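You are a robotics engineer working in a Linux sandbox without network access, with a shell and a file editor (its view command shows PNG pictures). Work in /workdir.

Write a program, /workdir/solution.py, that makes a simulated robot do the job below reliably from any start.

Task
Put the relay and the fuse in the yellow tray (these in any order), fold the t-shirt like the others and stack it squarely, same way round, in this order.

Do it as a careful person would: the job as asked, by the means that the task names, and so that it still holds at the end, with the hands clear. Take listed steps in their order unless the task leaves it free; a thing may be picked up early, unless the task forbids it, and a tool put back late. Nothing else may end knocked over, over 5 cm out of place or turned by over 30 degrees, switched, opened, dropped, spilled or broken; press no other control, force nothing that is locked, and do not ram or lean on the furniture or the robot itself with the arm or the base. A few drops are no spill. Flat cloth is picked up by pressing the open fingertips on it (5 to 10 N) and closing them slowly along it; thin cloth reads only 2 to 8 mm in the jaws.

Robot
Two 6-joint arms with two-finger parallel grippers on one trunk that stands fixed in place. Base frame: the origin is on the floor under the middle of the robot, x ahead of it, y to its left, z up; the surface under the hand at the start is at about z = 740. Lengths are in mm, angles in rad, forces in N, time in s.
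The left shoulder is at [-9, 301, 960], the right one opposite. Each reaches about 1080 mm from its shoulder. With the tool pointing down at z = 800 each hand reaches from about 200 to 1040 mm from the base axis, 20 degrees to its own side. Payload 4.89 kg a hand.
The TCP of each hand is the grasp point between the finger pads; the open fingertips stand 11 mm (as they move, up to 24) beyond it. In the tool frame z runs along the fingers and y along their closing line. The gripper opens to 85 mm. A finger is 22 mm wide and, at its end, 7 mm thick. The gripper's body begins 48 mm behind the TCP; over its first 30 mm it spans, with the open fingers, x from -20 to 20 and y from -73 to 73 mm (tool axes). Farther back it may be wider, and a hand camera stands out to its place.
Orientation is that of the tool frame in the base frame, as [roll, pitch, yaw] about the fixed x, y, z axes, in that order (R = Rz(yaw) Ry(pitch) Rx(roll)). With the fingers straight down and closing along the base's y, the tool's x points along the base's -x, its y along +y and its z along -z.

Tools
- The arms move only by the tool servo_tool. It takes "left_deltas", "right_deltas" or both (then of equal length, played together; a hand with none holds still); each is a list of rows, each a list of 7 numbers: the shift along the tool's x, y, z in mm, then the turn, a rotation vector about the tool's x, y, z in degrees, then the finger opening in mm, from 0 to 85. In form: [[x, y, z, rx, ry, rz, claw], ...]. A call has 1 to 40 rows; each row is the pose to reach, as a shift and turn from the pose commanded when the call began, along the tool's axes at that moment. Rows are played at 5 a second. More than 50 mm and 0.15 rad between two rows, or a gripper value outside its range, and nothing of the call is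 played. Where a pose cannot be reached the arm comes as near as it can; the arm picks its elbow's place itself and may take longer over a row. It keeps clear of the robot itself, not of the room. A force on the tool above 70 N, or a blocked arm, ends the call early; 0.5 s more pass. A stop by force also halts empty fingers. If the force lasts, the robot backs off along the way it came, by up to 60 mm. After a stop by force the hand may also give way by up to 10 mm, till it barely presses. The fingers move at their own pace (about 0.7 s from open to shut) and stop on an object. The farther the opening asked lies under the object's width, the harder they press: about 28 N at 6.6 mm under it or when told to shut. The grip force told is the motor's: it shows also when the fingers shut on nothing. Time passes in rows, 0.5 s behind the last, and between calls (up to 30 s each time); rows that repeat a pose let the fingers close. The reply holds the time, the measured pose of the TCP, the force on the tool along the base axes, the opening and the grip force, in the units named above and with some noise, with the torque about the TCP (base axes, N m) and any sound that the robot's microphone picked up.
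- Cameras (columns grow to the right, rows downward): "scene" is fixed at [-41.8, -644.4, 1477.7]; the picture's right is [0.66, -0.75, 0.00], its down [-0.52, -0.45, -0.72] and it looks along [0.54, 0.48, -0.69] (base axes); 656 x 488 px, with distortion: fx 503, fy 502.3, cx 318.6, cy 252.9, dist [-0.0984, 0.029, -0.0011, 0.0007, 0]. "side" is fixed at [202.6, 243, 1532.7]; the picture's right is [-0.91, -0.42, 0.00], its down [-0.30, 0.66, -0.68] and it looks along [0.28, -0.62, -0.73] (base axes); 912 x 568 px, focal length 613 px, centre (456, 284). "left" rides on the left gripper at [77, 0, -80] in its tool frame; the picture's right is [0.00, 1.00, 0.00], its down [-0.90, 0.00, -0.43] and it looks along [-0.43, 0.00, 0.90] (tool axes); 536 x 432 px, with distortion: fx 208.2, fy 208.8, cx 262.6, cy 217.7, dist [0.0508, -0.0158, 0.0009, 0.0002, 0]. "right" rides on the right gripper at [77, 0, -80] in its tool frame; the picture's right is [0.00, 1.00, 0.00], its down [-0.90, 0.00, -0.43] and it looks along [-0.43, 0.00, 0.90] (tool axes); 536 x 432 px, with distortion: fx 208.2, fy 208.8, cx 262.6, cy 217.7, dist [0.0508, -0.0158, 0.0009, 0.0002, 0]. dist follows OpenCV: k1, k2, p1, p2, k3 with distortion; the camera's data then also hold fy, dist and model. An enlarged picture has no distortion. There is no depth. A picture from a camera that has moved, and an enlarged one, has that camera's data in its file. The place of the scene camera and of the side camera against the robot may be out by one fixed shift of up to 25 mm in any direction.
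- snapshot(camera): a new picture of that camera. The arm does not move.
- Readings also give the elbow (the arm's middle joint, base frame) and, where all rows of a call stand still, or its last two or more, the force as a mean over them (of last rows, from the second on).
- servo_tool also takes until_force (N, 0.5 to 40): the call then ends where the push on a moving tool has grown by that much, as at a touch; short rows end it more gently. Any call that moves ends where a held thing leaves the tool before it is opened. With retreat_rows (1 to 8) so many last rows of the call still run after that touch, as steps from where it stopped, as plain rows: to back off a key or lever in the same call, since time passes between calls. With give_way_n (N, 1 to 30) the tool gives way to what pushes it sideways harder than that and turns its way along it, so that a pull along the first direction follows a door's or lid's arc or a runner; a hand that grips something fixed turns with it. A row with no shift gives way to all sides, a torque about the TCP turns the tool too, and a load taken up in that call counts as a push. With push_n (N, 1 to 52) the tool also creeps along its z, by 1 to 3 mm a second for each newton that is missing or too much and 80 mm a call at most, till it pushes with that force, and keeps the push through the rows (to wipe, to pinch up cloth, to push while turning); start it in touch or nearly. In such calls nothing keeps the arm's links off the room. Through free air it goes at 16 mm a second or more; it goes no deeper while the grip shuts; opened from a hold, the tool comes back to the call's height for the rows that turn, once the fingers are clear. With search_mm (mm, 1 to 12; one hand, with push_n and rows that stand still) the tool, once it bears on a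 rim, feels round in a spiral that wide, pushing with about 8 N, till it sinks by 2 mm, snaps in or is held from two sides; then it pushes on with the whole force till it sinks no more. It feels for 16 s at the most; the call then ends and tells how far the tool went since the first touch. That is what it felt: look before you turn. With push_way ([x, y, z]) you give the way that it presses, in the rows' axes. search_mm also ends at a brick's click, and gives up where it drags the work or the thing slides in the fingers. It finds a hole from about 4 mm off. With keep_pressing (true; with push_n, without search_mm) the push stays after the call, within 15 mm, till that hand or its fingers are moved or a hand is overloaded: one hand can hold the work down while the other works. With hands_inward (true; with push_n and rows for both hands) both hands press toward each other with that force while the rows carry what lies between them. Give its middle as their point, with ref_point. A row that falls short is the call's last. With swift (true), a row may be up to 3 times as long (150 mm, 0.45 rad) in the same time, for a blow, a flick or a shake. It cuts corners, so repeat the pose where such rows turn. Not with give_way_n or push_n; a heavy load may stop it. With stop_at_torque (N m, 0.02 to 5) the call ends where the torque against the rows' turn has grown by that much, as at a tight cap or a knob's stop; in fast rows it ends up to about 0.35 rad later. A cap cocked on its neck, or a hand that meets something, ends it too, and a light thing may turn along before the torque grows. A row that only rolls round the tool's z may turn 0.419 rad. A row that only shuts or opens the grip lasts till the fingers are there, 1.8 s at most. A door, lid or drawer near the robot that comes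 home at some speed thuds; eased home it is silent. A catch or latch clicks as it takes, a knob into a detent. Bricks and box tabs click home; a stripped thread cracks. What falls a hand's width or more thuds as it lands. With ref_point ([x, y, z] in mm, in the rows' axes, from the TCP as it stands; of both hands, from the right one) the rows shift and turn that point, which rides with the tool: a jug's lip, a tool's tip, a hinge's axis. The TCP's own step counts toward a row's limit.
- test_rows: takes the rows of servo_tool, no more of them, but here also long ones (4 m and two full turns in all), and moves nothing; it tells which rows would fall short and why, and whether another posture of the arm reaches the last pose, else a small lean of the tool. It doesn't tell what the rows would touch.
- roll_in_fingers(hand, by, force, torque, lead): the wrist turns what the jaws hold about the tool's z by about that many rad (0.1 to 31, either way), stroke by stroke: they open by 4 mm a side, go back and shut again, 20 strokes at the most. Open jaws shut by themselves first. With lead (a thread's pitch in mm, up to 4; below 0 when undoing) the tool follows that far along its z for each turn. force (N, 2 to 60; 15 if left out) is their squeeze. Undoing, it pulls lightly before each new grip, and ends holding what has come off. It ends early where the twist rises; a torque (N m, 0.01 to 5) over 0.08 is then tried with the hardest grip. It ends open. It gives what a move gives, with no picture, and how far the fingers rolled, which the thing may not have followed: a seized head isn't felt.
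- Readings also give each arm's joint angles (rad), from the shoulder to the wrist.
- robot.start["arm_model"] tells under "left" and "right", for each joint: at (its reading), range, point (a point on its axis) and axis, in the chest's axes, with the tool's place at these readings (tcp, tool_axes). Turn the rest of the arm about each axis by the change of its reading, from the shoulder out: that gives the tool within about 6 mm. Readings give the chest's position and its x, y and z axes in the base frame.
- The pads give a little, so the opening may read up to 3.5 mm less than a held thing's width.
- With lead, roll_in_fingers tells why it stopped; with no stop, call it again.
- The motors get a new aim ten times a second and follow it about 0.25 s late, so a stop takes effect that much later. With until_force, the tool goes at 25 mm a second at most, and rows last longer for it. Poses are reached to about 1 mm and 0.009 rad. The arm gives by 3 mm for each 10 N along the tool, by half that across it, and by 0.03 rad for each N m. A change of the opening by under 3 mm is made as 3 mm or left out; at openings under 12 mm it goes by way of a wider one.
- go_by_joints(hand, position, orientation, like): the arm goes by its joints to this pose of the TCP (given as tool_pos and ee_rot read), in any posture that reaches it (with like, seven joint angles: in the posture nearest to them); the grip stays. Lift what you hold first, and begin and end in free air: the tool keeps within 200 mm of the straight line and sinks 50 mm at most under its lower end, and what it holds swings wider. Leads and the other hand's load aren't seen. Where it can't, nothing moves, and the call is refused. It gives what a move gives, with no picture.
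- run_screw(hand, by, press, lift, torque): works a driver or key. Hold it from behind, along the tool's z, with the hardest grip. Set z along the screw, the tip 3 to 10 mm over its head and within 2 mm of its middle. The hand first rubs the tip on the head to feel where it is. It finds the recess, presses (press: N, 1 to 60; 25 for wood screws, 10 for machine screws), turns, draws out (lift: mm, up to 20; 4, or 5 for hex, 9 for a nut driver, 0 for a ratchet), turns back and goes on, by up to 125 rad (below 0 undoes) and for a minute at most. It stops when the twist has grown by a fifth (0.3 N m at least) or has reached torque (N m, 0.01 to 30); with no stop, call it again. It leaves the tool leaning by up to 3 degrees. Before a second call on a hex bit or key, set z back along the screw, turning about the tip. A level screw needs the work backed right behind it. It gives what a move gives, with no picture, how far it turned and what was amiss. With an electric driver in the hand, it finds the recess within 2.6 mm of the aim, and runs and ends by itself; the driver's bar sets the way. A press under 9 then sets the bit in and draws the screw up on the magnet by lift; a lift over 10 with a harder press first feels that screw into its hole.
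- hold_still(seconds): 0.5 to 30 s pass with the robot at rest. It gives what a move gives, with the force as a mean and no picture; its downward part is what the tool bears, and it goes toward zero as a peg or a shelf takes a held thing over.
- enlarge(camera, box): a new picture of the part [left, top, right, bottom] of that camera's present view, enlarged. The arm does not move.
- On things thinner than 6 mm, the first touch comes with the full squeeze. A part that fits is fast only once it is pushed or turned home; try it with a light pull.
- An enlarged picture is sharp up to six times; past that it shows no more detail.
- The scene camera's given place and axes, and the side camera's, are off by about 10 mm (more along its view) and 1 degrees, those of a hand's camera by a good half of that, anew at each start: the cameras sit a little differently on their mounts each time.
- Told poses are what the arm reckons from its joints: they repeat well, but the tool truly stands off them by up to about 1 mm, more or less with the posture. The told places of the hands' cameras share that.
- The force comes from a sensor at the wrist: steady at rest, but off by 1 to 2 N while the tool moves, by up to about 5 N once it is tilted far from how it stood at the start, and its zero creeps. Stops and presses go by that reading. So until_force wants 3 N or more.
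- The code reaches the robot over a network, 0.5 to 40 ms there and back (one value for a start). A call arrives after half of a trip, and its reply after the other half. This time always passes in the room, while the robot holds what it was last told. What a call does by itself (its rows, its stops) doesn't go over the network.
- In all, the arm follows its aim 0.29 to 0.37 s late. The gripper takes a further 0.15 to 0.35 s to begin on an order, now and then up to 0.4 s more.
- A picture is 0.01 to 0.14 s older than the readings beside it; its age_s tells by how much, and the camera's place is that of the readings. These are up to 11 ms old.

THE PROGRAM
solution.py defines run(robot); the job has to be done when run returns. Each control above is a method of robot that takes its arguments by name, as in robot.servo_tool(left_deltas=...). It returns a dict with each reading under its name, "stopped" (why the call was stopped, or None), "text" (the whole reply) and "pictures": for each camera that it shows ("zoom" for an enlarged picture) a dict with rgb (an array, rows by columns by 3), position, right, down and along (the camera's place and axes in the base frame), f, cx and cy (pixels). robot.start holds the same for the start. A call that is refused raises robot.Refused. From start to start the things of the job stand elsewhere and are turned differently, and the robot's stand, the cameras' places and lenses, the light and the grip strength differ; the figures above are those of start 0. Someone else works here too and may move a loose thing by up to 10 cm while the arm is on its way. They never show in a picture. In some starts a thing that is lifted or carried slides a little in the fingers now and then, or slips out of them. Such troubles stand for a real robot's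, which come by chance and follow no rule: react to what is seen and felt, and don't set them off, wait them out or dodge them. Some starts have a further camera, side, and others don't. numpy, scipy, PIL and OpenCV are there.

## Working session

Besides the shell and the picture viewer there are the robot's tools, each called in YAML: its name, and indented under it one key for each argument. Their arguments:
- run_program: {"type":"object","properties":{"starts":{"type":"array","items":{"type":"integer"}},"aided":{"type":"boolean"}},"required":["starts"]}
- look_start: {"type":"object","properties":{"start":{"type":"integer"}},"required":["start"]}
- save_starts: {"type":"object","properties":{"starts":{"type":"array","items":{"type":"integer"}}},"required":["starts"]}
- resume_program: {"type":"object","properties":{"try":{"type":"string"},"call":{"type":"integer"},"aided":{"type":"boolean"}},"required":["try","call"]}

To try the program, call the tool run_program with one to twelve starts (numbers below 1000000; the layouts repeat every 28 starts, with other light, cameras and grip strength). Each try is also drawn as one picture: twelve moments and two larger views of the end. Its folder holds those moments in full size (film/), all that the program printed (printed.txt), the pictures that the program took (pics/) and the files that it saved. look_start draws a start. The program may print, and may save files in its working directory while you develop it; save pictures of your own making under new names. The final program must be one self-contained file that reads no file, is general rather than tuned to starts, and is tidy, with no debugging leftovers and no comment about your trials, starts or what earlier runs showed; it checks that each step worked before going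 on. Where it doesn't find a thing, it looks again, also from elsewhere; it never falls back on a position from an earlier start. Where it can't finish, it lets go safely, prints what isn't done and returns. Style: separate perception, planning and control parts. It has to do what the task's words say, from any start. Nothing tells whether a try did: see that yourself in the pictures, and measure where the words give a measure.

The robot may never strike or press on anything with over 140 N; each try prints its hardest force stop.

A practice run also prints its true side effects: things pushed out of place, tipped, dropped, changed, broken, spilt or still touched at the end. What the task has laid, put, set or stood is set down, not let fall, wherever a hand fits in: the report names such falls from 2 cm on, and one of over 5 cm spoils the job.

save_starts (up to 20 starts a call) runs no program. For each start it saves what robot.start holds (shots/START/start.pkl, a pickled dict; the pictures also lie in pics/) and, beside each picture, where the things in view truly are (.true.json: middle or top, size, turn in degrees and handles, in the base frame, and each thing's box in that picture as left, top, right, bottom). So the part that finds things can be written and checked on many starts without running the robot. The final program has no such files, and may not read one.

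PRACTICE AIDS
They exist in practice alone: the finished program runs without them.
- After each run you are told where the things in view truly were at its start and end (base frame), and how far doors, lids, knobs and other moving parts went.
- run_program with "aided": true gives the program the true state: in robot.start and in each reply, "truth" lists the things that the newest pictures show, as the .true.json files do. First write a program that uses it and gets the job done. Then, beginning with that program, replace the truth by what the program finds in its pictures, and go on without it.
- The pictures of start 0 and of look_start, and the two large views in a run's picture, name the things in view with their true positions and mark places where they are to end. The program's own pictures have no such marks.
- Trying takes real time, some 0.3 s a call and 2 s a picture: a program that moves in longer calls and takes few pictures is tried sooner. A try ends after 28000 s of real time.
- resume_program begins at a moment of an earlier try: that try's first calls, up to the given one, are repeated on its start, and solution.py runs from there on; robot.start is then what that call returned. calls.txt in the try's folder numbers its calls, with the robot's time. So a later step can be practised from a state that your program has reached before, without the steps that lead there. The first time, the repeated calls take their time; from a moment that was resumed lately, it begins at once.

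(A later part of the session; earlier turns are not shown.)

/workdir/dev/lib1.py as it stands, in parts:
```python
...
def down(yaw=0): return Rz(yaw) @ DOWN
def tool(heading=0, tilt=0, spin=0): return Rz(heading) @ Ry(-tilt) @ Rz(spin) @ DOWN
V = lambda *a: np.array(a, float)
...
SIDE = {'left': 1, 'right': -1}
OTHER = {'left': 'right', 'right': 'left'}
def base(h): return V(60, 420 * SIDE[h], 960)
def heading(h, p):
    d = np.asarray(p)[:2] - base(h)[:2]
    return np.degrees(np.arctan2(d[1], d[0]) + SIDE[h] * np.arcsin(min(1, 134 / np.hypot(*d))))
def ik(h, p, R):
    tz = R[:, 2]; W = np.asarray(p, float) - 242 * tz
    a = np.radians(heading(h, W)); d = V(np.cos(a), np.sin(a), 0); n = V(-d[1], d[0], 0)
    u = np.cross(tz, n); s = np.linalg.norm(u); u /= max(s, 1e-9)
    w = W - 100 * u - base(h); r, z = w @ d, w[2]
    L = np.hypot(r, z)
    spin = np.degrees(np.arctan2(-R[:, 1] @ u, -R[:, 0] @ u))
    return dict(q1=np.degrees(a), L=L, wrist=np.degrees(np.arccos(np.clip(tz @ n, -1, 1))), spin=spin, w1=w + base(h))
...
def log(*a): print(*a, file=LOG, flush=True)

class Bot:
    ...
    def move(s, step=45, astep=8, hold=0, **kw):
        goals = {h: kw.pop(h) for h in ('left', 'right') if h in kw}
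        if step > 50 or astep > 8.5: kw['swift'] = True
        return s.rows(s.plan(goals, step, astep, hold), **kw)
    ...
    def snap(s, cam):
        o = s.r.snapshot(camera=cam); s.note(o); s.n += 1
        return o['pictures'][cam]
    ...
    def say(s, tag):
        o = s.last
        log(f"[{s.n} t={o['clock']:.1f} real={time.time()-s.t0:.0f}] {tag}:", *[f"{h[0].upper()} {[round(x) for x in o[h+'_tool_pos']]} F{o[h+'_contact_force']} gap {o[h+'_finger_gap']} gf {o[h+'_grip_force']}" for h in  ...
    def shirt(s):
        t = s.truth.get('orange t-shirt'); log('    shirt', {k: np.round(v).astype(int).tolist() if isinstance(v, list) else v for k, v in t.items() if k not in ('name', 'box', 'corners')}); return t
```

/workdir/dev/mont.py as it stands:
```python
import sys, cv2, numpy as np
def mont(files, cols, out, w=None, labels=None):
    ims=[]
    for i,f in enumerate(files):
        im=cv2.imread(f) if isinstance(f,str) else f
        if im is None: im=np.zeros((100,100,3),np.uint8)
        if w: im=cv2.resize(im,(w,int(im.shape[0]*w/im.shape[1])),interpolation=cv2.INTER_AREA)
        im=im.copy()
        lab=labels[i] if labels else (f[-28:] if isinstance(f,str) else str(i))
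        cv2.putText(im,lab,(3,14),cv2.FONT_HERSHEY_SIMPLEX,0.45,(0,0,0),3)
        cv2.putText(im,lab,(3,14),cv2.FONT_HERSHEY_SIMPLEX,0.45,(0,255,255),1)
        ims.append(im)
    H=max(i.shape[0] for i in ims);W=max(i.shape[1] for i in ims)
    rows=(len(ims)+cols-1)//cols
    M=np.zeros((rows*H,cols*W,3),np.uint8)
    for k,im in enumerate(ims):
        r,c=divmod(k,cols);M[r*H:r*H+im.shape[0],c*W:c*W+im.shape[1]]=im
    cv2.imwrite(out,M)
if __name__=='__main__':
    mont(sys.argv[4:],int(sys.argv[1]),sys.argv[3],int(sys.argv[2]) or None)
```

```bash
cd /workdir; for d in runs/006*{6,20,22}; do echo $d; cat $d/log.txt | cut -c1-260; done
```

```text
runs/006_start6
    shirt {'centre': [570, -234, 785], 'top_z': 873.0, 'own_corners': [[572, -222, 795], [484, -240, 741], [548, -218, 741], [564, -359, 741]], 'lies_open': 0.13, 'neck': [563, -272, 744], 'at': 0.0}
mode 0 [ 564.47944799 -349.01150013  760.        ] -2.748088180053756
[3 t=3.1 real=42] down: L [383, 327, 1149] F[-0.1, 0.6, 2.4] gap 85.1 gf 0.0 R [564, -349, 762] F[-1.9, 1.2, 9.6] gap 61.7 gf 3.1
[4 t=5.3 real=131] grip: L [382, 328, 1149] F[-0.4, 0.8, 2.1] gap 85.1 gf 0.0 R [566, -348, 768] F[0.4, 5.1, 22.7] gap 6.9 gf 12.9
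   short left [ 345.   78. 1245.] [ 382.2  324.6 1150.1] []
   short right [ 590.  -80. 1680.] [ 564.4 -349.5  827.3] []
[6 t=6.2 real=185] up: L [382, 325, 1150] F[-0.4, 0.8, 2.5] gap 85.1 gf 0.0 R [564, -350, 827] F[-0.1, -0.4, 0.0] gap 5.9 gf 11.6
    shirt {'centre': [570, -240, 788], 'top_z': 869.0, 'own_corners': [[571, -229, 793], [484, -240, 741], [548, -218, 741], [560, -351, 803]], 'lies_open': 0.13, 'neck': [563, -273, 744], 'at': 6.2}
    shirt {'centre': [570, -241, 788], 'top_z': 870.0, 'own_corners': [[571, -229, 793], [484, -240, 741], [548, -218, 741], [561, -352, 804]], 'lies_open': 0.13, 'neck': [563, -273, 744], 'at': 7.5}
    shirt {'centre': [570, -241, 788], 'top_z': 870.0, 'own_corners': [[571, -229, 793], [484, -240, 741], [548, -218, 741], [561, -352, 804]], 'lies_open': 0.13, 'neck': [563, -273, 744], 'at': 8.9}
    shirt {'centre': [575, -246, 786], 'top_z': 870.0, 'own_corners': [[576, -235, 793], [490, -248, 741], [552, -221, 741], [561, -352, 804]], 'lies_open': 0.13, 'neck': [568, -277, 744], 'at': 13.0}
[17 t=16.3 real=569] caught: L [492, -243, 767] F[-0.3, 1.1, 24.7] gap 12.5 gf 19.0 R [565, -350, 828] F[0.1, 0.3, -0.1] gap 5.9 gf 11.0
   short left [ 590.  170. 1400.] [ 602.4  159.8 1393.3] []
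[18 t=19.0 real=680] both: L [602, 160, 1393] F[-1.1, 2.0, 3.5] gap 10.9 gf 16.3 R [590, -330, 1400] F[4.6, 0.0, 1.0] gap 5.9 gf 10.2
    shirt {'centre': [630, -27, 1265], 'top_z': 1428.0, 'own_corners': [[612, 77, 1082], [623, 155, 1371], [661, 128, 1000], [612, -333, 1389]], 'lies_open': 0.17, 'neck': [652, -212, 1118], 'at': 19.0}
[22 t=23.5 real=790] up: L [591, -81, 1679] F[-2.3, 1.7, 4.6] gap 10.9 gf 15.7 R [317, -182, 1345] F[4.5, 0.6, 1.8] gap 85.1 gf 0.1
    shirt {'centre': [616, -131, 1438], 'top_z': 1707.0, 'own_corners': [[656, -93, 1374], [612, -95, 1662], [635, -80, 1287], [608, -241, 1162]], 'lies_open': 0.1, 'neck': [662, -216, 1240], 'at': 23.5}
    shirt {'centre': [614, -121, 1437], 'top_z': 1707.0, 'own_corners': [[649, -79, 1372], [612, -95, 1662], [629, -59, 1289], [615, -222, 1159]], 'lies_open': 0.09, 'neck': [657, -198, 1236], 'at': 24.9}
    shirt {'centre': [614, -117, 1437], 'top_z': 1707.0, 'own_corners': [[652, -77, 1374], [612, -95, 1662], [629, -60, 1289], [607, -206, 1156]], 'lies_open': 0.08, 'neck': [664, -190, 1235], 'at': 26.2}
    shirt {'centre': [662, -89, 1441], 'top_z': 1706.0, 'own_corners': [[687, -50, 1384], [612, -95, 1662], [674, -30, 1297], [745, -129, 1164]], 'lies_open': 0.07, 'neck': [742, -128, 1245], 'at': 28.9}
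[33 t=32.2 real=945] caught: L [591, -81, 1678] F[-1.9, 1.6, 3.5] gap 10.9 gf 16.5 R [659, -74, 1387] F[4.0, 0.6, 2.2] gap 11.6 gf 19.8
[34 t=34.7 real=1020] both: L [621, 134, 1558] F[-1.2, -17.0, 5.3] gap 12.5 gf 19.2 R [621, -294, 1560] F[4.6, 18.5, -0.9] gap 11.6 gf 19.6
    shirt {'centre': [647, -176, 1533], 'top_z': 1591.0, 'own_corners': [[658, -244, 1555], [640, 123, 1535], [619, -270, 1496], [677, -320, 1350]], 'lies_open': 0.14, 'neck': [679, -317, 1425], 'at': 34.7}
runs/006_start20
    shirt {'centre': [530, -185, 785], 'top_z': 873.0, 'own_corners': [[530, -173, 795], [447, -210, 741], [505, -175, 741], [552, -309, 741]], 'lies_open': 0.13, 'neck': [532, -224, 744], 'at': 0.0}
mode 1 [ 568.25 -159.35  850.  ] 0
[3 t=3.0 real=27] down: L [383, 330, 1149] F[1.1, -1.3, -2.0] gap 85.2 gf 0.0 R [568, -159, 850] F[-1.3, -0.1, 0.2] gap 60.0 gf 0.1
[4 t=5.8 real=120] grip: L [383, 330, 1149] F[0.7, -1.2, -2.2] gap 85.2 gf 0.2 R [568, -159, 849] F[-0.6, -0.2, 0.7] gap 4.0 gf 27.3
   short left [ 345.   78. 1245.] [ 382.8  328.7 1149.4] []
   short right [ 590.  -80. 1680.] [ 569.1 -159.3  919.7] []
[6 t=6.6 real=167] up: L [383, 329, 1149] F[0.9, -1.2, -1.9] gap 85.2 gf 0.1 R [569, -159, 920] F[-0.6, 0.1, -1.4] gap 4.0 gf 26.9
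    shirt {'centre': [534, -182, 789], 'top_z': 930.0, 'own_corners': [[531, -171, 794], [447, -211, 741], [505, -174, 741], [553, -305, 742]], 'lies_open': 0.13, 'neck': [532, -224, 745], 'at': 6.6}
    shirt {'centre': [534, -182, 789], 'top_z': 930.0, 'own_corners': [[531, -171, 794], [447, -211, 741], [505, -174, 741], [553, -305, 742]], 'lies_open': 0.13, 'neck': [532, -224, 745], 'at': 8.0}
    shirt {'centre': [534, -182, 789], 'top_z': 930.0, 'own_corners': [[531, -171, 794], [447, -211, 741], [505, -174, 741], [553, -305, 742]], 'lies_open': 0.13, 'neck': [532, -224, 745], 'at': 9.4}
    shirt {'centre': [542, -187, 786], 'top_z': 930.0, 'own_corners': [[539, -179, 792], [452, -219, 741], [508, -176, 741], [570, -311, 755]], 'lies_open': 0.13, 'neck': [543, -229, 744], 'at': 13.4}
[17 t=16.3 real=504] caught: L [450, -218, 767] F[0.9, -0.9, 9.9] gap 11.2 gf 26.2 R [568, -159, 920] F[-0.6, -0.4, -0.2] gap 4.0 gf 27.2
   short left [ 590.  170. 1400.] [ 592.3  161.2 1396.6] []
[18 t=19.5 real=651] both: L [592, 161, 1397] F[-0.7, -20.6, -1.9] gap 7.6 gf 17.5 R [588, -326, 1401] F[-2.9, 18.4, 0.0] gap 3.2 gf 26.8
    shirt {'centre': [625, -141, 1173], 'top_z': 1403.0, 'own_corners': [[598, -249, 1246], [608, 107, 1367], [628, 92, 954], [684, -337, 1005]], 'lies_open': 0.1, 'neck': [626, -200, 910], 'at': 19.5}
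[22 t=24.1 real=755] up: L [596, -79, 1677] F[0.2, -3.9, -4.5] gap 4.0 gf 26.9 R [319, -184, 1342] F[-3.8, 2.9, 0.4] gap 85.2 gf 0.1
    shirt {'centre': [622, -129, 1273], 'top_z': 1682.0, 'own_corners': [[632, -111, 1259], [605, -101, 1633], [561, -63, 1193], [672, -240, 967]], 'lies_open': 0.1, 'neck': [584, -146, 1057], 'at': 24.1}
    shirt {'centre': [622, -112, 1271], 'top_z': 1682.0, 'own_corners': [[635, -94, 1259], [607, -101, 1632], [554, -59, 1194], [684, -185, 957]], 'lies_open': 0.1, 'neck': [583, -130, 1055], 'at': 25.5}
    shirt {'centre': [620, -99, 1271], 'top_z': 1682.0, 'own_corners': [[634, -77, 1260], [607, -101, 1632], [553, -40, 1195], [674, -161, 954]], 'lies_open': 0.09, 'neck': [582, -107, 1054], 'at': 26.9}
    shirt {'centre': [665, -64, 1274], 'top_z': 1682.0, 'own_corners': [[669, -33, 1266], [611, -98, 1631], [631, -5, 1196], [734, -80, 962]], 'lies_open': 0.08, 'neck': [644, -74, 1054], 'at': 29.4}
[33 t=32.2 real=895] caught: L [595, -79, 1677] F[0.2, -3.5, -5.6] gap 4.0 gf 26.8 R [641, -74, 1272] F[-5.5, 2.5, 2.0] gap 11.2 gf 26.8
[34 t=35.1 real=971] both: L [619, 135, 1561] F[-0.2, -24.0, 0.4] gap 5.2 gf 27.3 R [619, -295, 1560] F[-3.6, 21.2, -1.9] gap 13.6 gf 26.9
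    shirt {'centre': [648, -229, 1497], 'top_z': 1595.0, 'own_corners': [[667, -284, 1557], [626, 83, 1543], [644, -253, 1489], [654, -363, 1257]], 'lies_open': 0.15, 'neck': [572, -307, 1361], 'at': 35.1}
runs/006_start22
    shirt {'centre': [590, -113, 785], 'top_z': 873.0, 'own_corners': [[593, -101, 795], [503, -109, 741], [570, -95, 741], [570, -237, 741]], 'lies_open': 0.13, 'neck': [579, -150, 744], 'at': 0.0}
mode 2 [ 450.79397957 -133.13671994  760.        ] 8.230975101190328
[3 t=3.3 real=35] down: L [383, 329, 1149] F[0.1, 0.2, -0.1] gap 85.3 gf 0.0 R [452, -134, 763] F[-1.8, -0.6, 7.4] gap 60.3 gf 2.4
[4 t=6.0 real=124] grip: L [382, 329, 1149] F[0.0, 0.2, 0.0] gap 85.3 gf 0.0 R [453, -133, 768] F[0.0, -1.0, 16.7] gap 8.0 gf 17.9
   short left [ 345.   78. 1245.] [ 383.   327.8 1150.1] []
   short right [ 590.  -80. 1680.] [ 451.  -133.6  827.8] []
[6 t=7.1 real=169] up: L [383, 328, 1150] F[0.5, 0.3, 0.8] gap 85.3 gf 0.0 R [451, -134, 828] F[0.1, 0.2, -1.2] gap 6.9 gf 15.2
    shirt {'centre': [590, -113, 789], 'top_z': 877.0, 'own_corners': [[594, -101, 795], [474, -142, 757], [570, -95, 741], [570, -237, 741]], 'lies_open': 0.13, 'neck': [579, -150, 745], 'at': 7.1}
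    shirt {'centre': [590, -113, 790], 'top_z': 878.0, 'own_corners': [[595, -101, 795], [474, -142, 757], [570, -95, 741], [570, -237, 741]], 'lies_open': 0.13, 'neck': [579, -150, 745], 'at': 8.4}
    shirt {'centre': [590, -113, 790], 'top_z': 878.0, 'own_corners': [[595, -101, 795], [474, -142, 757], [570, -95, 741], [570, -237, 741]], 'lies_open': 0.13, 'neck': [579, -150, 745], 'at': 9.8}
   short left [ 479. -146.  774.] [ 464.8 -136.   799.5] ['stops so far: 1, the hardest at 73 N', 'stopped in row 15 (right hand): the force on the tool passed its limit at 73 N (the readings are from after the stop) (hand on the other arm); the commanded pose
   stopped: stopped in row 15 (right hand): the force on the tool passed its limit at 73 N (the readings are from after the stop) (hand on the other arm); the commanded pose is now the measured one
    shirt {'centre': [591, -116, 787], 'top_z': 872.0, 'own_corners': [[595, -101, 794], [478, -155, 745], [570, -95, 741], [570, -238, 741]], 'lies_open': 0.12, 'neck': [579, -150, 744], 'at': 13.7}
[17 t=16.4 real=501] caught: L [462, -137, 801] F[-7.5, -6.9, 1.4] gap 37.2 gf 23.3 R [463, -143, 815] F[8.0, 6.2, -2.0] gap 6.9 gf 15.9
   short left [ 590.  170. 1400.] [ 475.  -119.4  868.8] ['stops so far: 2, the hardest at 91 N', 'stopped in row 3 (left hand): the force on the tool passed its limit at 91 N (the readings are from after the stop) (hand on the other arm); the commanded pose i
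   short right [ 590. -330. 1400.] [ 487.1 -151.9  894.5] ['stops so far: 2, the hardest at 91 N', 'stopped in row 3 (left hand): the force on the tool passed its limit at 91 N (the readings are from after the stop) (hand on the other arm); the commanded pose 
   stopped: stopped in row 3 (left hand): the force on the tool passed its limit at 91 N (the readings are from after the stop) (hand on the other arm); the commanded pose is now the measured one
[18 t=17.5 real=543] both: L [475, -119, 869] F[-2.3, 9.0, -9.4] gap 34.9 gf 0.0 R [487, -152, 894] F[6.9, -9.1, 4.4] gap 6.4 gf 14.7
    shirt {'centre': [598, -119, 793], 'top_z': 901.0, 'own_corners': [[597, -101, 794], [506, -171, 818], [570, -96, 741], [572, -240, 743]], 'lies_open': 0.11, 'neck': [579, -151, 744], 'at': 17.5}
   short left [ 590.  -80. 1680.] [ 468.  -119.8  957. ] ['stops so far: 3, the hardest at 91 N', 'stopped in row 4 (left hand): the force on the tool passed its limit at 91 N (the readings are from after the stop) (hand on the other arm); the commanded pose i
   short right [ 317. -182. 1345.] [ 478.2 -149.3  977.1] ['stops so far: 3, the hardest at 91 N', 'stopped in row 4 (left hand): the force on the tool passed its limit at 91 N (the readings are from after the stop) (hand on the other arm); the commanded pose 
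   stopped: stopped in row 4 (left hand): the force on the tool passed its limit at 91 N (the readings are from after the stop) (hand on the other arm); the commanded pose is now the measured one
[22 t=20.4 real=616] up: L [468, -120, 957] F[-1.2, 3.8, -3.2] gap 1.5 gf 24.6 R [478, -149, 977] F[0.8, -4.7, 2.3] gap 84.4 gf 0.0
    shirt {'centre': [596, -116, 796], 'top_z': 971.0, 'own_corners': [[598, -100, 793], [491, -169, 857], [570, -96, 741], [572, -242, 743]], 'lies_open': 0.12, 'neck': [579, -151, 745], 'at': 20.4}
    shirt {'centre': [596, -116, 796], 'top_z': 970.0, 'own_corners': [[598, -100, 793], [490, -170, 856], [570, -96, 741], [572, -242, 743]], 'lies_open': 0.12, 'neck': [579, -151, 745], 'at': 21.8}
    shirt {'centre': [596, -116, 796], 'top_z': 970.0, 'own_corners': [[598, -100, 793], [489, -170, 856], [570, -96, 741], [572, -242, 743]], 'lies_open': 0.12, 'neck': [579, -151, 745], 'at': 23.2}
   short right [605. -98. 805.] [ 490.2 -143.   937. ] ['stops so far: 4, the hardest at 91 N', 'stopped in row 6 (right hand): the force on the tool passed its limit at 75 N (the readings are from after the stop) (hand on the other arm); the commanded pose is
   stopped: stopped in row 6 (right hand): the force on the tool passed its limit at 75 N (the readings are from after the stop) (hand on the other arm); the commanded pose is now the measured one
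    shirt {'centre': [595, -116, 793], 'top_z': 948.0, 'own_corners': [[598, -100, 793], [488, -169, 836], [570, -96, 741], [572, -242, 743]], 'lies_open': 0.12, 'neck': [579, -151, 745], 'at': 24.8}
[33 t=27.6 real=760] caught: L [459, -121, 930] F[-1.3, -5.4, -5.0] gap 1.5 gf 24.5 R [490, -142, 940] F[1.5, 6.0, 2.4] gap 4.8 gf 25.0
   short left [ 620.  140. 1560.] [ 500.9  -35.5 1106.3] ['stops so far: 4, the hardest at 91 N', 'stopped in row 4 (left hand): the held thing left the tool; the commanded pose is now the measured one']
   short right [ 620. -300. 1560.] [ 527.9 -191.  1121.8] ['stops so far: 4, the hardest at 91 N', 'stopped in row 4 (left hand): the held thing left the tool; the commanded pose is now the measured one']
   stopped: stopped in row 4 (left hand): the held thing left the tool; the commanded pose is now the measured one
[34 t=29.2 real=792] both: L [501, -36, 1106] F[0.3, -0.4, -1.2] gap 0.0 gf 20.3 R [528, -191, 1122] F[-1.1, -0.7, -3.8] gap 2.4 gf 24.6
    shirt {'centre': [602, -149, 813], 'top_z': 1120.0, 'own_corners': [[463, -168, 789], [513, -182, 971], [570, -96, 741], [572, -245, 741]], 'lies_open': 0.12, 'neck': [579, -152, 744], 'at': 29.2}
```

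```bash
cd /workdir; ls runs/006_start20/pics | grep png | tr '\n' ' '; cd runs; python3 ../dev/mont.py 4 480 ../view/a.jpg $(ls 006_start20/pics/*.png | tail -14) $(ls 006_start24/pics/*.png | tail -6); grep -h -A1 -E "both|up:" 006_start24/log.txt 006_start18/log.txt | cut -c1-220
```

```text
000_left.png 000_right.png 000_scene.png 000_side.png 002_right.png 006_right.png 008_left.png 009_side.png 011_left.png 012_side.png 014_left.png 015_side.png 018_left.png 022_side.png 023_scene.png 026_right.png 027_side.png 030_right.png 031_side.png 033_right.png 034_side.png 036_right.png 040_side.png 041_scene.png 042_left.png 043_right.png [6 t=9.7 real=371] up: L [383, 326, 1150] F[1.0, -0.2, -1.8] gap 85.1 gf 0.1 R [620, -392, 828] F[-0.3, -0.5, 0.4] gap 6.8 gf 4.1
    shirt {'centre': [589, -287, 787], 'top_z': 872.0, 'own_corners': [[587, -275, 793], [508, -314, 741], [562, -273, 741], [618, -396, 804]], 'lies_open': 0.13, 'neck': [594, -320, 744], 'at': 9.7}
--
[18 t=23.1 real=772] both: L [598, 164, 1394] F[3.9, 0.0, -3.6] gap 10.4 gf 22.1 R [590, -328, 1401] F[2.6, 0.9, -2.1] gap 6.8 gf 3.9
    shirt {'centre': [635, -13, 1275], 'top_z': 1426.0, 'own_corners': [[646, 82, 1105], [621, 157, 1371], [643, 152, 1008], [612, -333, 1390]], 'lies_open': 0.13, 'neck': [648, -187, 1121], 'at': 23.1}
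[22 t=26.8 real=861] up: L [590, -80, 1681] F[4.0, -0.5, -3.9] gap 10.4 gf 22.5 R [317, -184, 1344] F[2.7, 0.3, -1.2] gap 85.1 gf 0.0
    shirt {'centre': [628, -119, 1453], 'top_z': 1714.0, 'own_corners': [[642, -83, 1385], [614, -98, 1662], [609, -82, 1295], [591, -184, 1171]], 'lies_open': 0.08, 'neck': [706, -116, 1252], 'at': 26.8}
--
[34 t=38.2 real=1110] both: L [620, 132, 1559] F[2.6, -27.5, -0.4] gap 14.4 gf 25.5 R [621, -292, 1560] F[4.0, 28.7, -4.8] gap 5.9 gf 25.5
    shirt {'centre': [658, -53, 1405], 'top_z': 1587.0, 'own_corners': [[686, -81, 1346], [642, 112, 1538], [623, -294, 1466], [670, 16, 1039]], 'lies_open': 0.11, 'neck': [656, -241, 1267], 'at': 38.2}
--
[6 t=9.2 real=252] up: L [383, 328, 1150] F[-1.6, 0.7, 0.5] gap 85.3 gf 0.0 R [720, -218, 918] F[-0.1, 0.3, -0.5] gap 4.4 gf 24.3
    shirt {'centre': [689, -245, 790], 'top_z': 932.0, 'own_corners': [[685, -234, 794], [610, -290, 741], [660, -244, 741], [733, -363, 744]], 'lies_open': 0.12, 'neck': [696, -287, 745], 'at': 9.2}
--
[18 t=22.4 real=731] both: L [593, 137, 1373] F[-2.9, 1.5, 1.4] gap 8.8 gf 19.5 R [590, -310, 1391] F[-0.9, -5.0, -2.2] gap 0.0 gf 20.6
    shirt {'centre': [614, 202, 1078], 'top_z': 1401.0, 'own_corners': [[524, 163, 1046], [611, 133, 1359], [542, 277, 982], [666, 128, 768]], 'lies_open': 0.14, 'neck': [611, 408, 918], 'at': 22.4}
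[22 t=26.7 real=807] up: L [590, -80, 1682] F[-2.8, 2.4, 0.2] gap 8.3 gf 19.2 R [316, -183, 1344] F[-0.9, -3.2, -1.5] gap 85.3 gf 0.1
    shirt {'centre': [622, -101, 1378], 'top_z': 1710.0, 'own_corners': [[557, -94, 1347], [609, -91, 1672], [593, -101, 1268], [617, -143, 1056]], 'lies_open': 0.07, 'neck': [633, -55, 1146], 'at': 26.7}
--
[34 t=37.4 real=993] both: L [618, 131, 1559] F[-2.7, -30.8, 4.1] gap 13.3 gf 25.2 R [620, -290, 1560] F[-0.1, 28.3, -5.5] gap 6.5 gf 25.1
    shirt {'centre': [655, -118, 1398], 'top_z': 1589.0, 'own_corners': [[616, -289, 1550], [638, 122, 1545], [668, -300, 1472], [700, -192, 1051]], 'lies_open': 0.11, 'neck': [627, -240, 1233], 'at': 37.4}
```

View /workdir/view/a.jpg

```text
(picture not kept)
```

```bash
cd /workdir; cat > dev/e4.py <<'E'
def side_pose(h, p, back, tilt, spin=0):
    a = heading(h, p); R = tool(a, tilt, spin)
    return (np.asarray(p) - back * R[:, 2], R)
def test(b, h, way, tag=''):
    rows = [[*map(float, b.R[h].T @ (p - b.p[h])), *map(float, Rot.from_matrix(b.R[h].T @ R).as_rotvec(degrees=True)), 85.] for p, R in way]
    try: o = b.r.test_rows(**{h + '_deltas': rows})
    except Exception as e: log('refused', e); return
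    k = ik(h, *way[-1])
    log(tag, h, way[-1][0].round(), {a: np.round(v).tolist() for a, v in k.items()}, '=>', o['text'][:420].replace('\n', ' '), [k for k in o if k not in ('text',)] if tag == 'first' else '')
def extra(o): return [l for l in o['text'].split('\n') if not l.startswith(('clock', 'chest')) and not any(l.startswith(h + s) for h in SIDE for s in ('_tool', '_ee', '_contact', '_moment', '_finger', '_grip', '_elbow'))]
def run(robot):
    b = Bot(robot)
    c = b.shirt()['centre']
    S = V(590, -80, 0)
    if c[0] == 570:
        o = b.move(left=(V(380, 330, 1150), tool(-40, 40)), step=100, astep=16); log(extra(o))
        o = b.move(left=side_pose('left', V(S[0], S[1], 1090), 330, 62)); log(extra(o))
        b.snap('scene'); b.snap('side'); b.snap('right')
        return
    h = 'left' if c[0] == 530 else 'right'
    b.move(**{h: (V(550, 300 * SIDE[h], 1100), down()), OTHER[h]: (V(300, -900 * SIDE[h], 1200), down())})
    first = 'first'
    for tilt in (-25, 0, 30, 60, 90):
        for z in (780, 1000, 1300):
            for r in (250, 330, 420, 500):
                p = base(h) + V(r * .94, -SIDE[h] * r * .34, 0); p[2] = z
                test(b, h, [(p, tool(heading(h, p), tilt))], first or f't{tilt} r{r}'); first = ''
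    for spin in (60, 90, 120, 160, -60, -90, -120, -160):
        for tilt in (0, 45, 80):
            p = base(h) + V(600, -SIDE[h] * 300, 0)
            test(b, h, [(p, tool(heading(h, p), tilt, spin))], f't{tilt} spin{spin}')
    for r, tilt in ((900, 0), (915, 0), (1000, 30), (1020, 30), (1040, 45), (1055, 45)):
        p = base(h) + V(r, 0, -200); test(b, h, [(p, tool(heading(h, p), tilt))], f't{tilt} r{r}')
E
cat dev/lib1.py dev/e4.py > solution.py
```

```text
(no output)
```

run_program:
  starts: [6,20,22]
  aided: true

```text
start 6: the program ran to its end; ended at 3 s after 5 calls; force stops 0; side effects: none; picture: runs/007_start6/film.png
truly, at the start (base frame, mm): relay middle [239.0, 64.0, 758.0], turned -3.0 degrees; yellow tray top [490.0, 205.0, 744.0], turned -90.0 degrees; fuse middle [478.0, 36.0, 765.0], turned -135.0 degrees; orange t-shirt middle [570.0, -234.0, 785.0], its own corners (two of the hem, then the upper outer ends) [[572.0, -222.0, 795.0], [484.0, -240.0, 741.0], [548.0, -218.0, 741.0], [564.0, -359.0, 741.0]], the middle of its top edge [563.0, -272.0, 744.0], 13% lying open; yellow tray middle [490.0, 205.0, 755.0], turned -90.0 degrees; wire reel middle [800.0, 235.0, 763.0], turned -90.0 degrees
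truly, at the end (base frame, mm): relay middle [239.0, 64.0, 758.0], turned -3.0 degrees; yellow tray top [490.0, 205.0, 744.0], turned -90.0 degrees; fuse middle [478.0, 36.0, 765.0], turned -135.0 degrees; orange t-shirt middle [570.0, -234.0, 785.0], its own corners (two of the hem, then the upper outer ends) [[572.0, -222.0, 795.0], [484.0, -240.0, 741.0], [548.0, -218.0, 741.0], [564.0, -359.0, 741.0]], the middle of its top edge [563.0, -272.0, 744.0], 13% lying open; black plug middle [415.0, 443.0, 746.0], turned -90.0 degrees; blue plug middle [375.0, 455.0, 746.0], turned -90.0 degrees; brown plug middle [335.0, 455.0, 746.0], turned -90.0 degrees; green plug middle [295.0, 443.0, 746.0], turned -90.0 degrees; yellow tray middle [490.0, 205.0, 755.0], turned -90.0 degrees; link knob middle [532.0, 580.0, 830.0], turned to -45.0 degrees (shut -45.0, open 45.0); grey plug middle [255.0, 431.0, 746.0], turned -90.0 degrees
truly, parts that move: link knob turns from -45 (shut) to 45 (open) degrees: -45 at the start, -45 to -45 on the way, -45 at the end

start 20: the program ran to its end; ended at 7 s after 91 calls; force stops 0; side effects: none; picture: runs/007_start20/film.png
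truly, at the start (base frame, mm): relay middle [368.0, 305.0, 758.0], turned 129.0 degrees; yellow tray top [490.0, 205.0, 744.0], turned -90.0 degrees; fuse middle [331.0, 95.0, 765.0], turned 166.0 degrees; orange t-shirt middle [530.0, -185.0, 785.0], its own corners (two of the hem, then the upper outer ends) [[530.0, -173.0, 795.0], [447.0, -210.0, 741.0], [505.0, -175.0, 741.0], [552.0, -309.0, 741.0]], the middle of its top edge [532.0, -224.0, 744.0], 13% lying open; yellow tray middle [490.0, 205.0, 755.0], turned -90.0 degrees; link knob middle [532.0, 580.0, 830.0], turned to -45.0 degrees (shut -45.0, open 45.0); wire reel middle [800.0, 235.0, 763.0], turned -90.0 degrees; black plug middle [415.0, 443.0, 746.0], turned -90.0 degrees; blue plug middle [375.0, 455.0, 746.0], turned -90.0 degrees
truly, at the end (base frame, mm): relay middle [368.0, 305.0, 758.0], turned 129.0 degrees; yellow tray top [490.0, 205.0, 744.0], turned -90.0 degrees; fuse middle [331.0, 95.0, 765.0], turned 166.0 degrees; orange t-shirt middle [530.0, -185.0, 785.0], its own corners (two of the hem, then the upper outer ends) [[530.0, -173.0, 795.0], [447.0, -210.0, 741.0], [505.0, -175.0, 741.0], [552.0, -309.0, 741.0]], the middle of its top edge [532.0, -224.0, 744.0], 13% lying open; yellow tray middle [490.0, 205.0, 755.0], turned -90.0 degrees; link knob middle [532.0, 580.0, 830.0], turned to -45.0 degrees (shut -45.0, open 45.0); black plug middle [415.0, 443.0, 746.0], turned -90.0 degrees; wire reel middle [800.0, 235.0, 763.0], turned -90.0 degrees; blue plug middle [375.0, 455.0, 746.0], turned -90.0 degrees; brown plug middle [335.0, 455.0, 746.0], turned -90.0 degrees
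truly, parts that move: link knob turns from -45 (shut) to 45 (open) degrees: -45 at the start, -45 to -45 on the way, -45 at the end

start 22: the program ran to its end; ended at 6 s after 91 calls; force stops 0; side effects: none; picture: runs/007_start22/film.png
truly, at the start (base frame, mm): relay middle [290.0, 170.0, 758.0], turned 12.0 degrees; yellow tray top [540.0, 255.0, 744.0], turned -90.0 degrees; fuse middle [391.0, 82.0, 765.0], turned 89.0 degrees; orange t-shirt middle [590.0, -113.0, 785.0], its own corners (two of the hem, then the upper outer ends) [[593.0, -101.0, 795.0], [503.0, -109.0, 741.0], [570.0, -95.0, 741.0], [570.0, -237.0, 741.0]], the middle of its top edge [579.0, -150.0, 744.0], 13% lying open; yellow tray middle [540.0, 255.0, 755.0], turned -90.0 degrees; wire reel middle [850.0, 285.0, 763.0], turned -90.0 degrees
truly, at the end (base frame, mm): relay middle [290.0, 170.0, 758.0], turned 12.0 degrees; yellow tray top [540.0, 255.0, 744.0], turned -90.0 degrees; fuse middle [391.0, 82.0, 765.0], turned 89.0 degrees; orange t-shirt middle [590.0, -113.0, 785.0], its own corners (two of the hem, then the upper outer ends) [[593.0, -101.0, 795.0], [503.0, -109.0, 741.0], [570.0, -95.0, 741.0], [570.0, -237.0, 741.0]], the middle of its top edge [579.0, -150.0, 744.0], 13% lying open; folded orange t-shirt middle [505.0, -572.0, 769.0], turned -88.0 degrees; folded orange t-shirt middle [522.0, -567.0, 749.0], turned -91.0 degrees
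```

```bash
cd /workdir; cat runs/007_start6/log.txt; head -4 runs/007_start20/log.txt; for s in 20; do tail -n +3 runs/007_start$s/log.txt | sed -E "s/'wrist': 90.0, //; s/'w1': //; s/\.0//g" | cut -c1-250; done
```

```text
    shirt {'centre': [570, -234, 785], 'top_z': 873.0, 'own_corners': [[572, -222, 795], [484, -240, 741], [548, -218, 741], [564, -359, 741]], 'lies_open': 0.13, 'neck': [563, -272, 744], 'at': 0.0}
['left_joint angles: [-0.735, -0.878, 0.0, 2.213, 1.463, 0.894, -1.375]', "left hand out of reach, approached as far as the arm can: row 4 (row 4: the arm would meet the robot's body; short by 4.0 mm and 0.017 rad)", 'right_joint angles: [0.155, -0.014, 0.0, 1.655, 1.641, 1.571, 0.157]', "left joints allow a turn about the tool's z of: [1.571, -4.363]"]
   short left [ 345.   78. 1245.] [ 382.9  324.7 1149.9] []
['left_joint angles: [-0.733, -0.878, 0.0, 2.21, 1.454, 0.887, -1.375]', "left hand out of reach, approached as far as the arm can: row 1 (row 1: the arm would meet the robot's body; short by 42.0 mm and 0.07 rad)", 'right_joint angles: [0.155, -0.014, 0.0, 1.655, 1.641, 1.571, 0.155]', "left joints allow a turn about the tool's z of: [1.571, -4.363]"]
    shirt {'centre': [530, -185, 785], 'top_z': 873.0, 'own_corners': [[530, -173, 795], [447, -210, 741], [505, -175, 741], [552, -309, 741]], 'lies_open': 0.13, 'neck': [532, -224, 744], 'at': 0.0}
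first left [295. 335. 780.] {'q1': 13.0, 'L': 237.0, 'wrist': 90.0, 'spin': -0.0, 'w1': [306.0, 338.0, 1042.0]} => every row is in reach ['stopped', 'every row is in reach', 'truth', 'pictures']
t-25 r330 left [370. 308. 780.] {'q1': 4.0, 'L': 324.0, 'wrist': 90.0, 'spin': -0.0, 'w1': [382.0, 309.0, 1042.0]} => every row is in reach 
t-25 r420 left [455. 277. 780.] {'q1': -1.0, 'L': 418.0, 'wrist': 90.0, 'spin': 0.0, 'w1': [466.0, 277.0, 1042.0]} => every row is in reach 
t-25 r330 left [370. 308. 780.] {'q1': 4, 'L': 324, 'spin': -0, [382, 309, 1042]} => every row is in reach 
t-25 r420 left [455. 277. 780.] {'q1': -1, 'L': 418, 'spin': 0, [466, 277, 1042]} => every row is in reach 
t-25 r500 left [530. 250. 780.] {'q1': -4, 'L': 500, 'spin': 0, [542, 249, 1042]} => every row is in reach 
t-25 r250 left [ 295.  335. 1000.] {'q1': 13, 'L': 375, 'spin': -0, [306, 338, 1262]} => every row is in reach 
t-25 r330 left [ 370.  308. 1000.] {'q1': 4, 'L': 435, 'spin': -0, [382, 309, 1262]} => every row is in reach 
t-25 r420 left [ 455.  277. 1000.] {'q1': -1, 'L': 509, 'spin': 0, [466, 277, 1262]} => every row is in reach 
t-25 r500 left [ 530.  250. 1000.] {'q1': -4, 'L': 578, 'spin': 0, [542, 249, 1262]} => every row is in reach 
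t-25 r250 left [ 295.  335. 1300.] {'q1': 13, 'L': 641, 'spin': -0, [306, 338, 1562]} => every row is in reach 
t-25 r330 left [ 370.  308. 1300.] {'q1': 4, 'L': 678, 'spin': -0, [382, 309, 1562]} => every row is in reach 
t-25 r420 left [ 455.  277. 1300.] {'q1': -1, 'L': 728, 'spin': 0, [466, 277, 1562]} => every row is in reach 
t-25 r500 left [ 530.  250. 1300.] {'q1': -4, 'L': 778, 'spin': 0, [542, 249, 1562]} => every row is in reach 
t0 r250 left [295. 335. 780.] {'q1': 13, 'L': 127, 'spin': 0, [197, 313, 1022]} => left hand would fall short: row 1 (row 1: the arm would meet the robot's body; short by 24 mm and 017 rad; no clear posture reaches the last pose from here; it does wi
t0 r330 left [370. 308. 780.] {'q1': 4, 'L': 211, 'spin': 0, [270, 301, 1022]} => every row is in reach 
t0 r420 left [455. 277. 780.] {'q1': -1, 'L': 304, 'spin': 0, [355, 279, 1022]} => every row is in reach 
t0 r500 left [530. 250. 780.] {'q1': -4, 'L': 387, 'spin': -0, [430, 258, 1022]} => every row is in reach 
t0 r250 left [ 295.  335. 1000.] {'q1': 13, 'L': 303, 'spin': 0, [197, 313, 1242]} => every row is in reach 
t0 r330 left [ 370.  308. 1000.] {'q1': 4, 'L': 347, 'spin': 0, [270, 301, 1242]} => every row is in reach 
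t0 r420 left [ 455.  277. 1000.] {'q1': -1, 'L': 410, 'spin': 0, [355, 279, 1242]} => every row is in reach 
t0 r500 left [ 530.  250. 1000.] {'q1': -4, 'L': 474, 'spin': -0, [430, 258, 1242]} => every row is in reach 
t0 r250 left [ 295.  335. 1300.] {'q1': 13, 'L': 592, 'spin': 0, [197, 313, 1542]} => every row is in reach 
t0 r330 left [ 370.  308. 1300.] {'q1': 4, 'L': 616, 'spin': 0, [270, 301, 1542]} => every row is in reach 
t0 r420 left [ 455.  277. 1300.] {'q1': -1, 'L': 654, 'spin': 0, [355, 279, 1542]} => every row is in reach 
t0 r500 left [ 530.  250. 1300.] {'q1': -4, 'L': 696, 'spin': -0, [430, 258, 1542]} => every row is in reach 
t30 r250 left [295. 335. 780.] {'q1': 13, 'L': 21, 'spin': 0, [92, 290, 940]} => left hand would fall short: row 1 (row 1: the arm would meet the robot's body; short by 117 mm and 0.157 rad; no clear posture reaches the last pose from here; it does w
t30 r330 left [370. 308. 780.] {'q1': 4, 'L': 96, 'spin': 0, [163, 293, 940]} => left hand would fall short: row 1 (row 1: the arm would meet the robot's body; short by 65 mm and 0.105 rad; no clear posture reaches the last pose from here; it does wi
t30 r420 left [455. 277. 780.] {'q1': -1, 'L': 191, 'spin': 0, [247, 282, 940]} => every row is in reach 
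t30 r500 left [530. 250. 780.] {'q1': -4, 'L': 275, 'spin': 0, [323, 266, 940]} => every row is in reach 
t30 r250 left [ 295.  335. 1000.] {'q1': 13, 'L': 200, 'spin': 0, [92, 290, 1160]} => every row is in reach 
t30 r330 left [ 370.  308. 1000.] {'q1': 4, 'L': 221, 'spin': 0, [163, 293, 1160]} => every row is in reach 
t30 r420 left [ 455.  277. 1000.] {'q1': -1, 'L': 276, 'spin': 0, [247, 282, 1160]} => every row is in reach 
t30 r500 left [ 530.  250. 1000.] {'q1': -4, 'L': 339, 'spin': 0, [323, 266, 1160]} => every row is in reach 
t30 r250 left [ 295.  335. 1300.] {'q1': 13, 'L': 500, 'spin': 0, [92, 290, 1460]} => every row is in reach 
t30 r330 left [ 370.  308. 1300.] {'q1': 4, 'L': 508, 'spin': 0, [163, 293, 1460]} => every row is in reach 
t30 r420 left [ 455.  277. 1300.] {'q1': -1, 'L': 535, 'spin': 0, [247, 282, 1460]} => every row is in reach 
t30 r500 left [ 530.  250. 1300.] {'q1': -4, 'L': 570, 'spin': 0, [323, 266, 1460]} => every row is in reach 
t60 r250 left [295. 335. 780.] {'q1': 13, 'L': 154, 'spin': 0, [42, 279, 814]} => left hand would fall short: row 1 (row 1: the arm would meet the robot's body; short by 173 mm and 0.436 rad; no clear posture reaches the last pose from here; it does 
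t60 r330 left [370. 308. 780.] {'q1': 4, 'L': 151, 'spin': -0, [111, 289, 814]} => left hand would fall short: row 1 (row 1: the arm would meet the robot's body; short by 132 mm and 0.384 rad; no clear posture reaches the last pose from here; it does
t60 r420 left [455. 277. 780.] {'q1': -1, 'L': 201, 'spin': 0, [195, 283, 814]} => left hand would fall short: row 1 (row 1: the arm would meet the robot's body; short by 42 mm and 0.14 rad; no clear posture reaches the last pose from here; it does w
t60 r500 left [530. 250. 780.] {'q1': -4, 'L': 265, 'spin': 0, [271, 270, 814]} => every row is in reach 
t60 r250 left [ 295.  335. 1000.] {'q1': 13, 'L': 89, 'spin': 0, [42, 279, 1034]} => left hand would fall short: row 1 (row 1: the arm would meet the robot's body; short by 59 mm and 0.227 rad; no clear posture reaches the last pose from here; it doe
t60 r330 left [ 370.  308. 1000.] {'q1': 4, 'L': 85, 'spin': -0, [111, 289, 1034]} => left hand would fall short: row 1 (row 1: the arm would meet the robot's body; short by 33 mm and 0.175 rad; no clear posture reaches the last pose from here; it do
t60 r420 left [ 455.  277. 1000.] {'q1': -1, 'L': 157, 'spin': 0, [195, 283, 1034]} => every row is in reach 
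t60 r500 left [ 530.  250. 1000.] {'q1': -4, 'L': 234, 'spin': 0, [271, 270, 1034]} => every row is in reach 
t60 r250 left [ 295.  335. 1300.] {'q1': 13, 'L': 378, 'spin': 0, [42, 279, 1334]} => every row is in reach 
t60 r330 left [ 370.  308. 1300.] {'q1': 4, 'L': 377, 'spin': -0, [111, 289, 1334]} => every row is in reach 
t60 r420 left [ 455.  277. 1300.] {'q1': -1, 'L': 399, 'spin': 0, [195, 283, 1334]} => every row is in reach 
t60 r500 left [ 530.  250. 1300.] {'q1': -4, 'L': 435, 'spin': 0, [271, 270, 1334]} => every row is in reach 
t90 r250 left [295. 335. 780.] {'q1': -14, 'L': 282, 'wrist': 64, 'spin': 0, [59, 282, 680]} => left hand would fall short: row 1 (row 1: the arm would meet the robot's body; short by 212 mm and 0.803 rad; no clear posture reaches the last pose from 
t90 r330 left [370. 308. 780.] {'q1': 4, 'L': 286, 'spin': -0, [129, 291, 680]} => left hand would fall short: row 1 (row 1: the arm would meet the robot's body; short by 171 mm and 0.733 rad; no clear posture reaches the last pose from here; it does
t90 r420 left [455. 277. 780.] {'q1': -1, 'L': 320, 'spin': -0, [213, 283, 680]} => left hand would fall short: row 1 (row 1: the arm can't take that pose from this posture; short by 93 mm and 0.436 rad; no clear posture reaches the last pose from he
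t90 r500 left [530. 250. 780.] {'q1': -4, 'L': 368, 'spin': 0, [289, 268, 680]} => left hand would fall short: row 1 (row 1: joint 4 at its end (1 is at the shoulder); short by 64 mm and 0.297 rad; no clear posture reaches the last pose from here; it
t90 r250 left [ 295.  335. 1000.] {'q1': -14, 'L': 68, 'wrist': 64, 'spin': 0, [59, 282, 900]} => left hand would fall short: row 1 (row 1: the arm would meet the robot's body; short by 107 mm and 0.611 rad; no clear posture reaches the last pose fro
t90 r330 left [ 370.  308. 1000.] {'q1': 4, 'L': 84, 'spin': -0, [129, 291, 900]} => left hand would fall short: row 1 (row 1: the arm would meet the robot's body; short by 70 mm and 0.541 rad; no clear posture reaches the last pose from here; it doe
t90 r420 left [ 455.  277. 1000.] {'q1': -1, 'L': 167, 'spin': -0, [213, 283, 900]} => left hand would fall short: row 1 (row 1: the arm can't take that pose from this posture; short by 14 mm and 0.157 rad; no clear posture reaches the last pose from
t90 r500 left [ 530.  250. 1000.] {'q1': -4, 'L': 247, 'spin': 0, [289, 268, 900]} => every row is in reach 
t90 r250 left [ 295.  335. 1300.] {'q1': -14, 'L': 242, 'wrist': 64, 'spin': 0, [59, 282, 1200]} => every row is in reach 
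t90 r330 left [ 370.  308. 1300.] {'q1': 4, 'L': 247, 'spin': -0, [129, 291, 1200]} => every row is in reach 
t90 r420 left [ 455.  277. 1300.] {'q1': -1, 'L': 286, 'spin': -0, [213, 283, 1200]} => every row is in reach 
t90 r500 left [ 530.  250. 1300.] {'q1': -4, 'L': 339, 'spin': 0, [289, 268, 1200]} => every row is in reach 
t0 spin60 left [660. 120. 960.] {'q1': -15, 'L': 608, 'spin': 60, [563, 146, 1202]} => every row is in reach 
t45 spin60 left [660. 120. 960.] {'q1': -15, 'L': 427, 'spin': 60, [426, 183, 1060]} => every row is in reach 
t80 spin60 left [660. 120. 960.] {'q1': -15, 'L': 406, 'spin': 60, [413, 186, 904]} => every row is in reach 
t0 spin90 left [660. 120. 960.] {'q1': -15, 'L': 608, 'spin': 90, [563, 146, 1202]} => every row is in reach 
t45 spin90 left [660. 120. 960.] {'q1': -15, 'L': 427, 'spin': 90, [426, 183, 1060]} => every row is in reach 
t80 spin90 left [660. 120. 960.] {'q1': -15, 'L': 406, 'spin': 90, [413, 186, 904]} => every row is in reach 
t0 spin120 left [660. 120. 960.] {'q1': -15, 'L': 608, 'spin': 120, [563, 146, 1202]} => every row is in reach 
t45 spin120 left [660. 120. 960.] {'q1': -15, 'L': 427, 'spin': 120, [426, 183, 1060]} => every row is in reach 
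t80 spin120 left [660. 120. 960.] {'q1': -15, 'L': 406, 'spin': 120, [413, 186, 904]} => every row is in reach 
t0 spin160 left [660. 120. 960.] {'q1': -15, 'L': 608, 'spin': 160, [563, 146, 1202]} => every row is in reach 
t45 spin160 left [660. 120. 960.] {'q1': -15, 'L': 427, 'spin': 160, [426, 183, 1060]} => every row is in reach 
t80 spin160 left [660. 120. 960.] {'q1': -15, 'L': 406, 'spin': 160, [413, 186, 904]} => every row is in reach 
t0 spin-60 left [660. 120. 960.] {'q1': -15, 'L': 608, 'spin': -60, [563, 146, 1202]} => every row is in reach 
t45 spin-60 left [660. 120. 960.] {'q1': -15, 'L': 427, 'spin': -60, [426, 183, 1060]} => every row is in reach 
t80 spin-60 left [660. 120. 960.] {'q1': -15, 'L': 406, 'spin': -60, [413, 186, 904]} => every row is in reach 
t0 spin-90 left [660. 120. 960.] {'q1': -15, 'L': 608, 'spin': -90, [563, 146, 1202]} => every row is in reach 
t45 spin-90 left [660. 120. 960.] {'q1': -15, 'L': 427, 'spin': -90, [426, 183, 1060]} => every row is in reach 
t80 spin-90 left [660. 120. 960.] {'q1': -15, 'L': 406, 'spin': -90, [413, 186, 904]} => every row is in reach 
t0 spin-120 left [660. 120. 960.] {'q1': -15, 'L': 608, 'spin': -120, [563, 146, 1202]} => every row is in reach 
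t45 spin-120 left [660. 120. 960.] {'q1': -15, 'L': 427, 'spin': -120, [426, 183, 1060]} => every row is in reach 
t80 spin-120 left [660. 120. 960.] {'q1': -15, 'L': 406, 'spin': -120, [413, 186, 904]} => every row is in reach 
t0 spin-160 left [660. 120. 960.] {'q1': -15, 'L': 608, 'spin': -160, [563, 146, 1202]} => every row is in reach 
t45 spin-160 left [660. 120. 960.] {'q1': -15, 'L': 427, 'spin': -160, [426, 183, 1060]} => every row is in reach 
t80 spin-160 left [660. 120. 960.] {'q1': -15, 'L': 406, 'spin': -160, [413, 186, 904]} => every row is in reach 
t0 r900 left [960. 420. 760.] {'q1': 9, 'L': 791, 'spin': 0, [861, 405, 1002]} => every row is in reach 
t0 r915 left [975. 420. 760.] {'q1': 8, 'L': 806, 'spin': -0, [876, 405, 1002]} => every row is in reach 
t30 r1000 left [1060.  420.  760.] {'q1': 8, 'L': 784, 'spin': -0, [854, 392, 920]} => every row is in reach 
t30 r1020 left [1080.  420.  760.] {'q1': 8, 'L': 805, 'spin': -0, [874, 393, 920]} => every row is in reach 
t45 r1040 left [1100.  420.  760.] {'q1': 7, 'L': 796, 'spin': -0, [860, 389, 860]} => every row is in reach 
t45 r1055 left [1115.  420.  760.] {'q1': 7, 'L': 811, 'spin': 0, [875, 389, 860]} => every row is in reach 
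```

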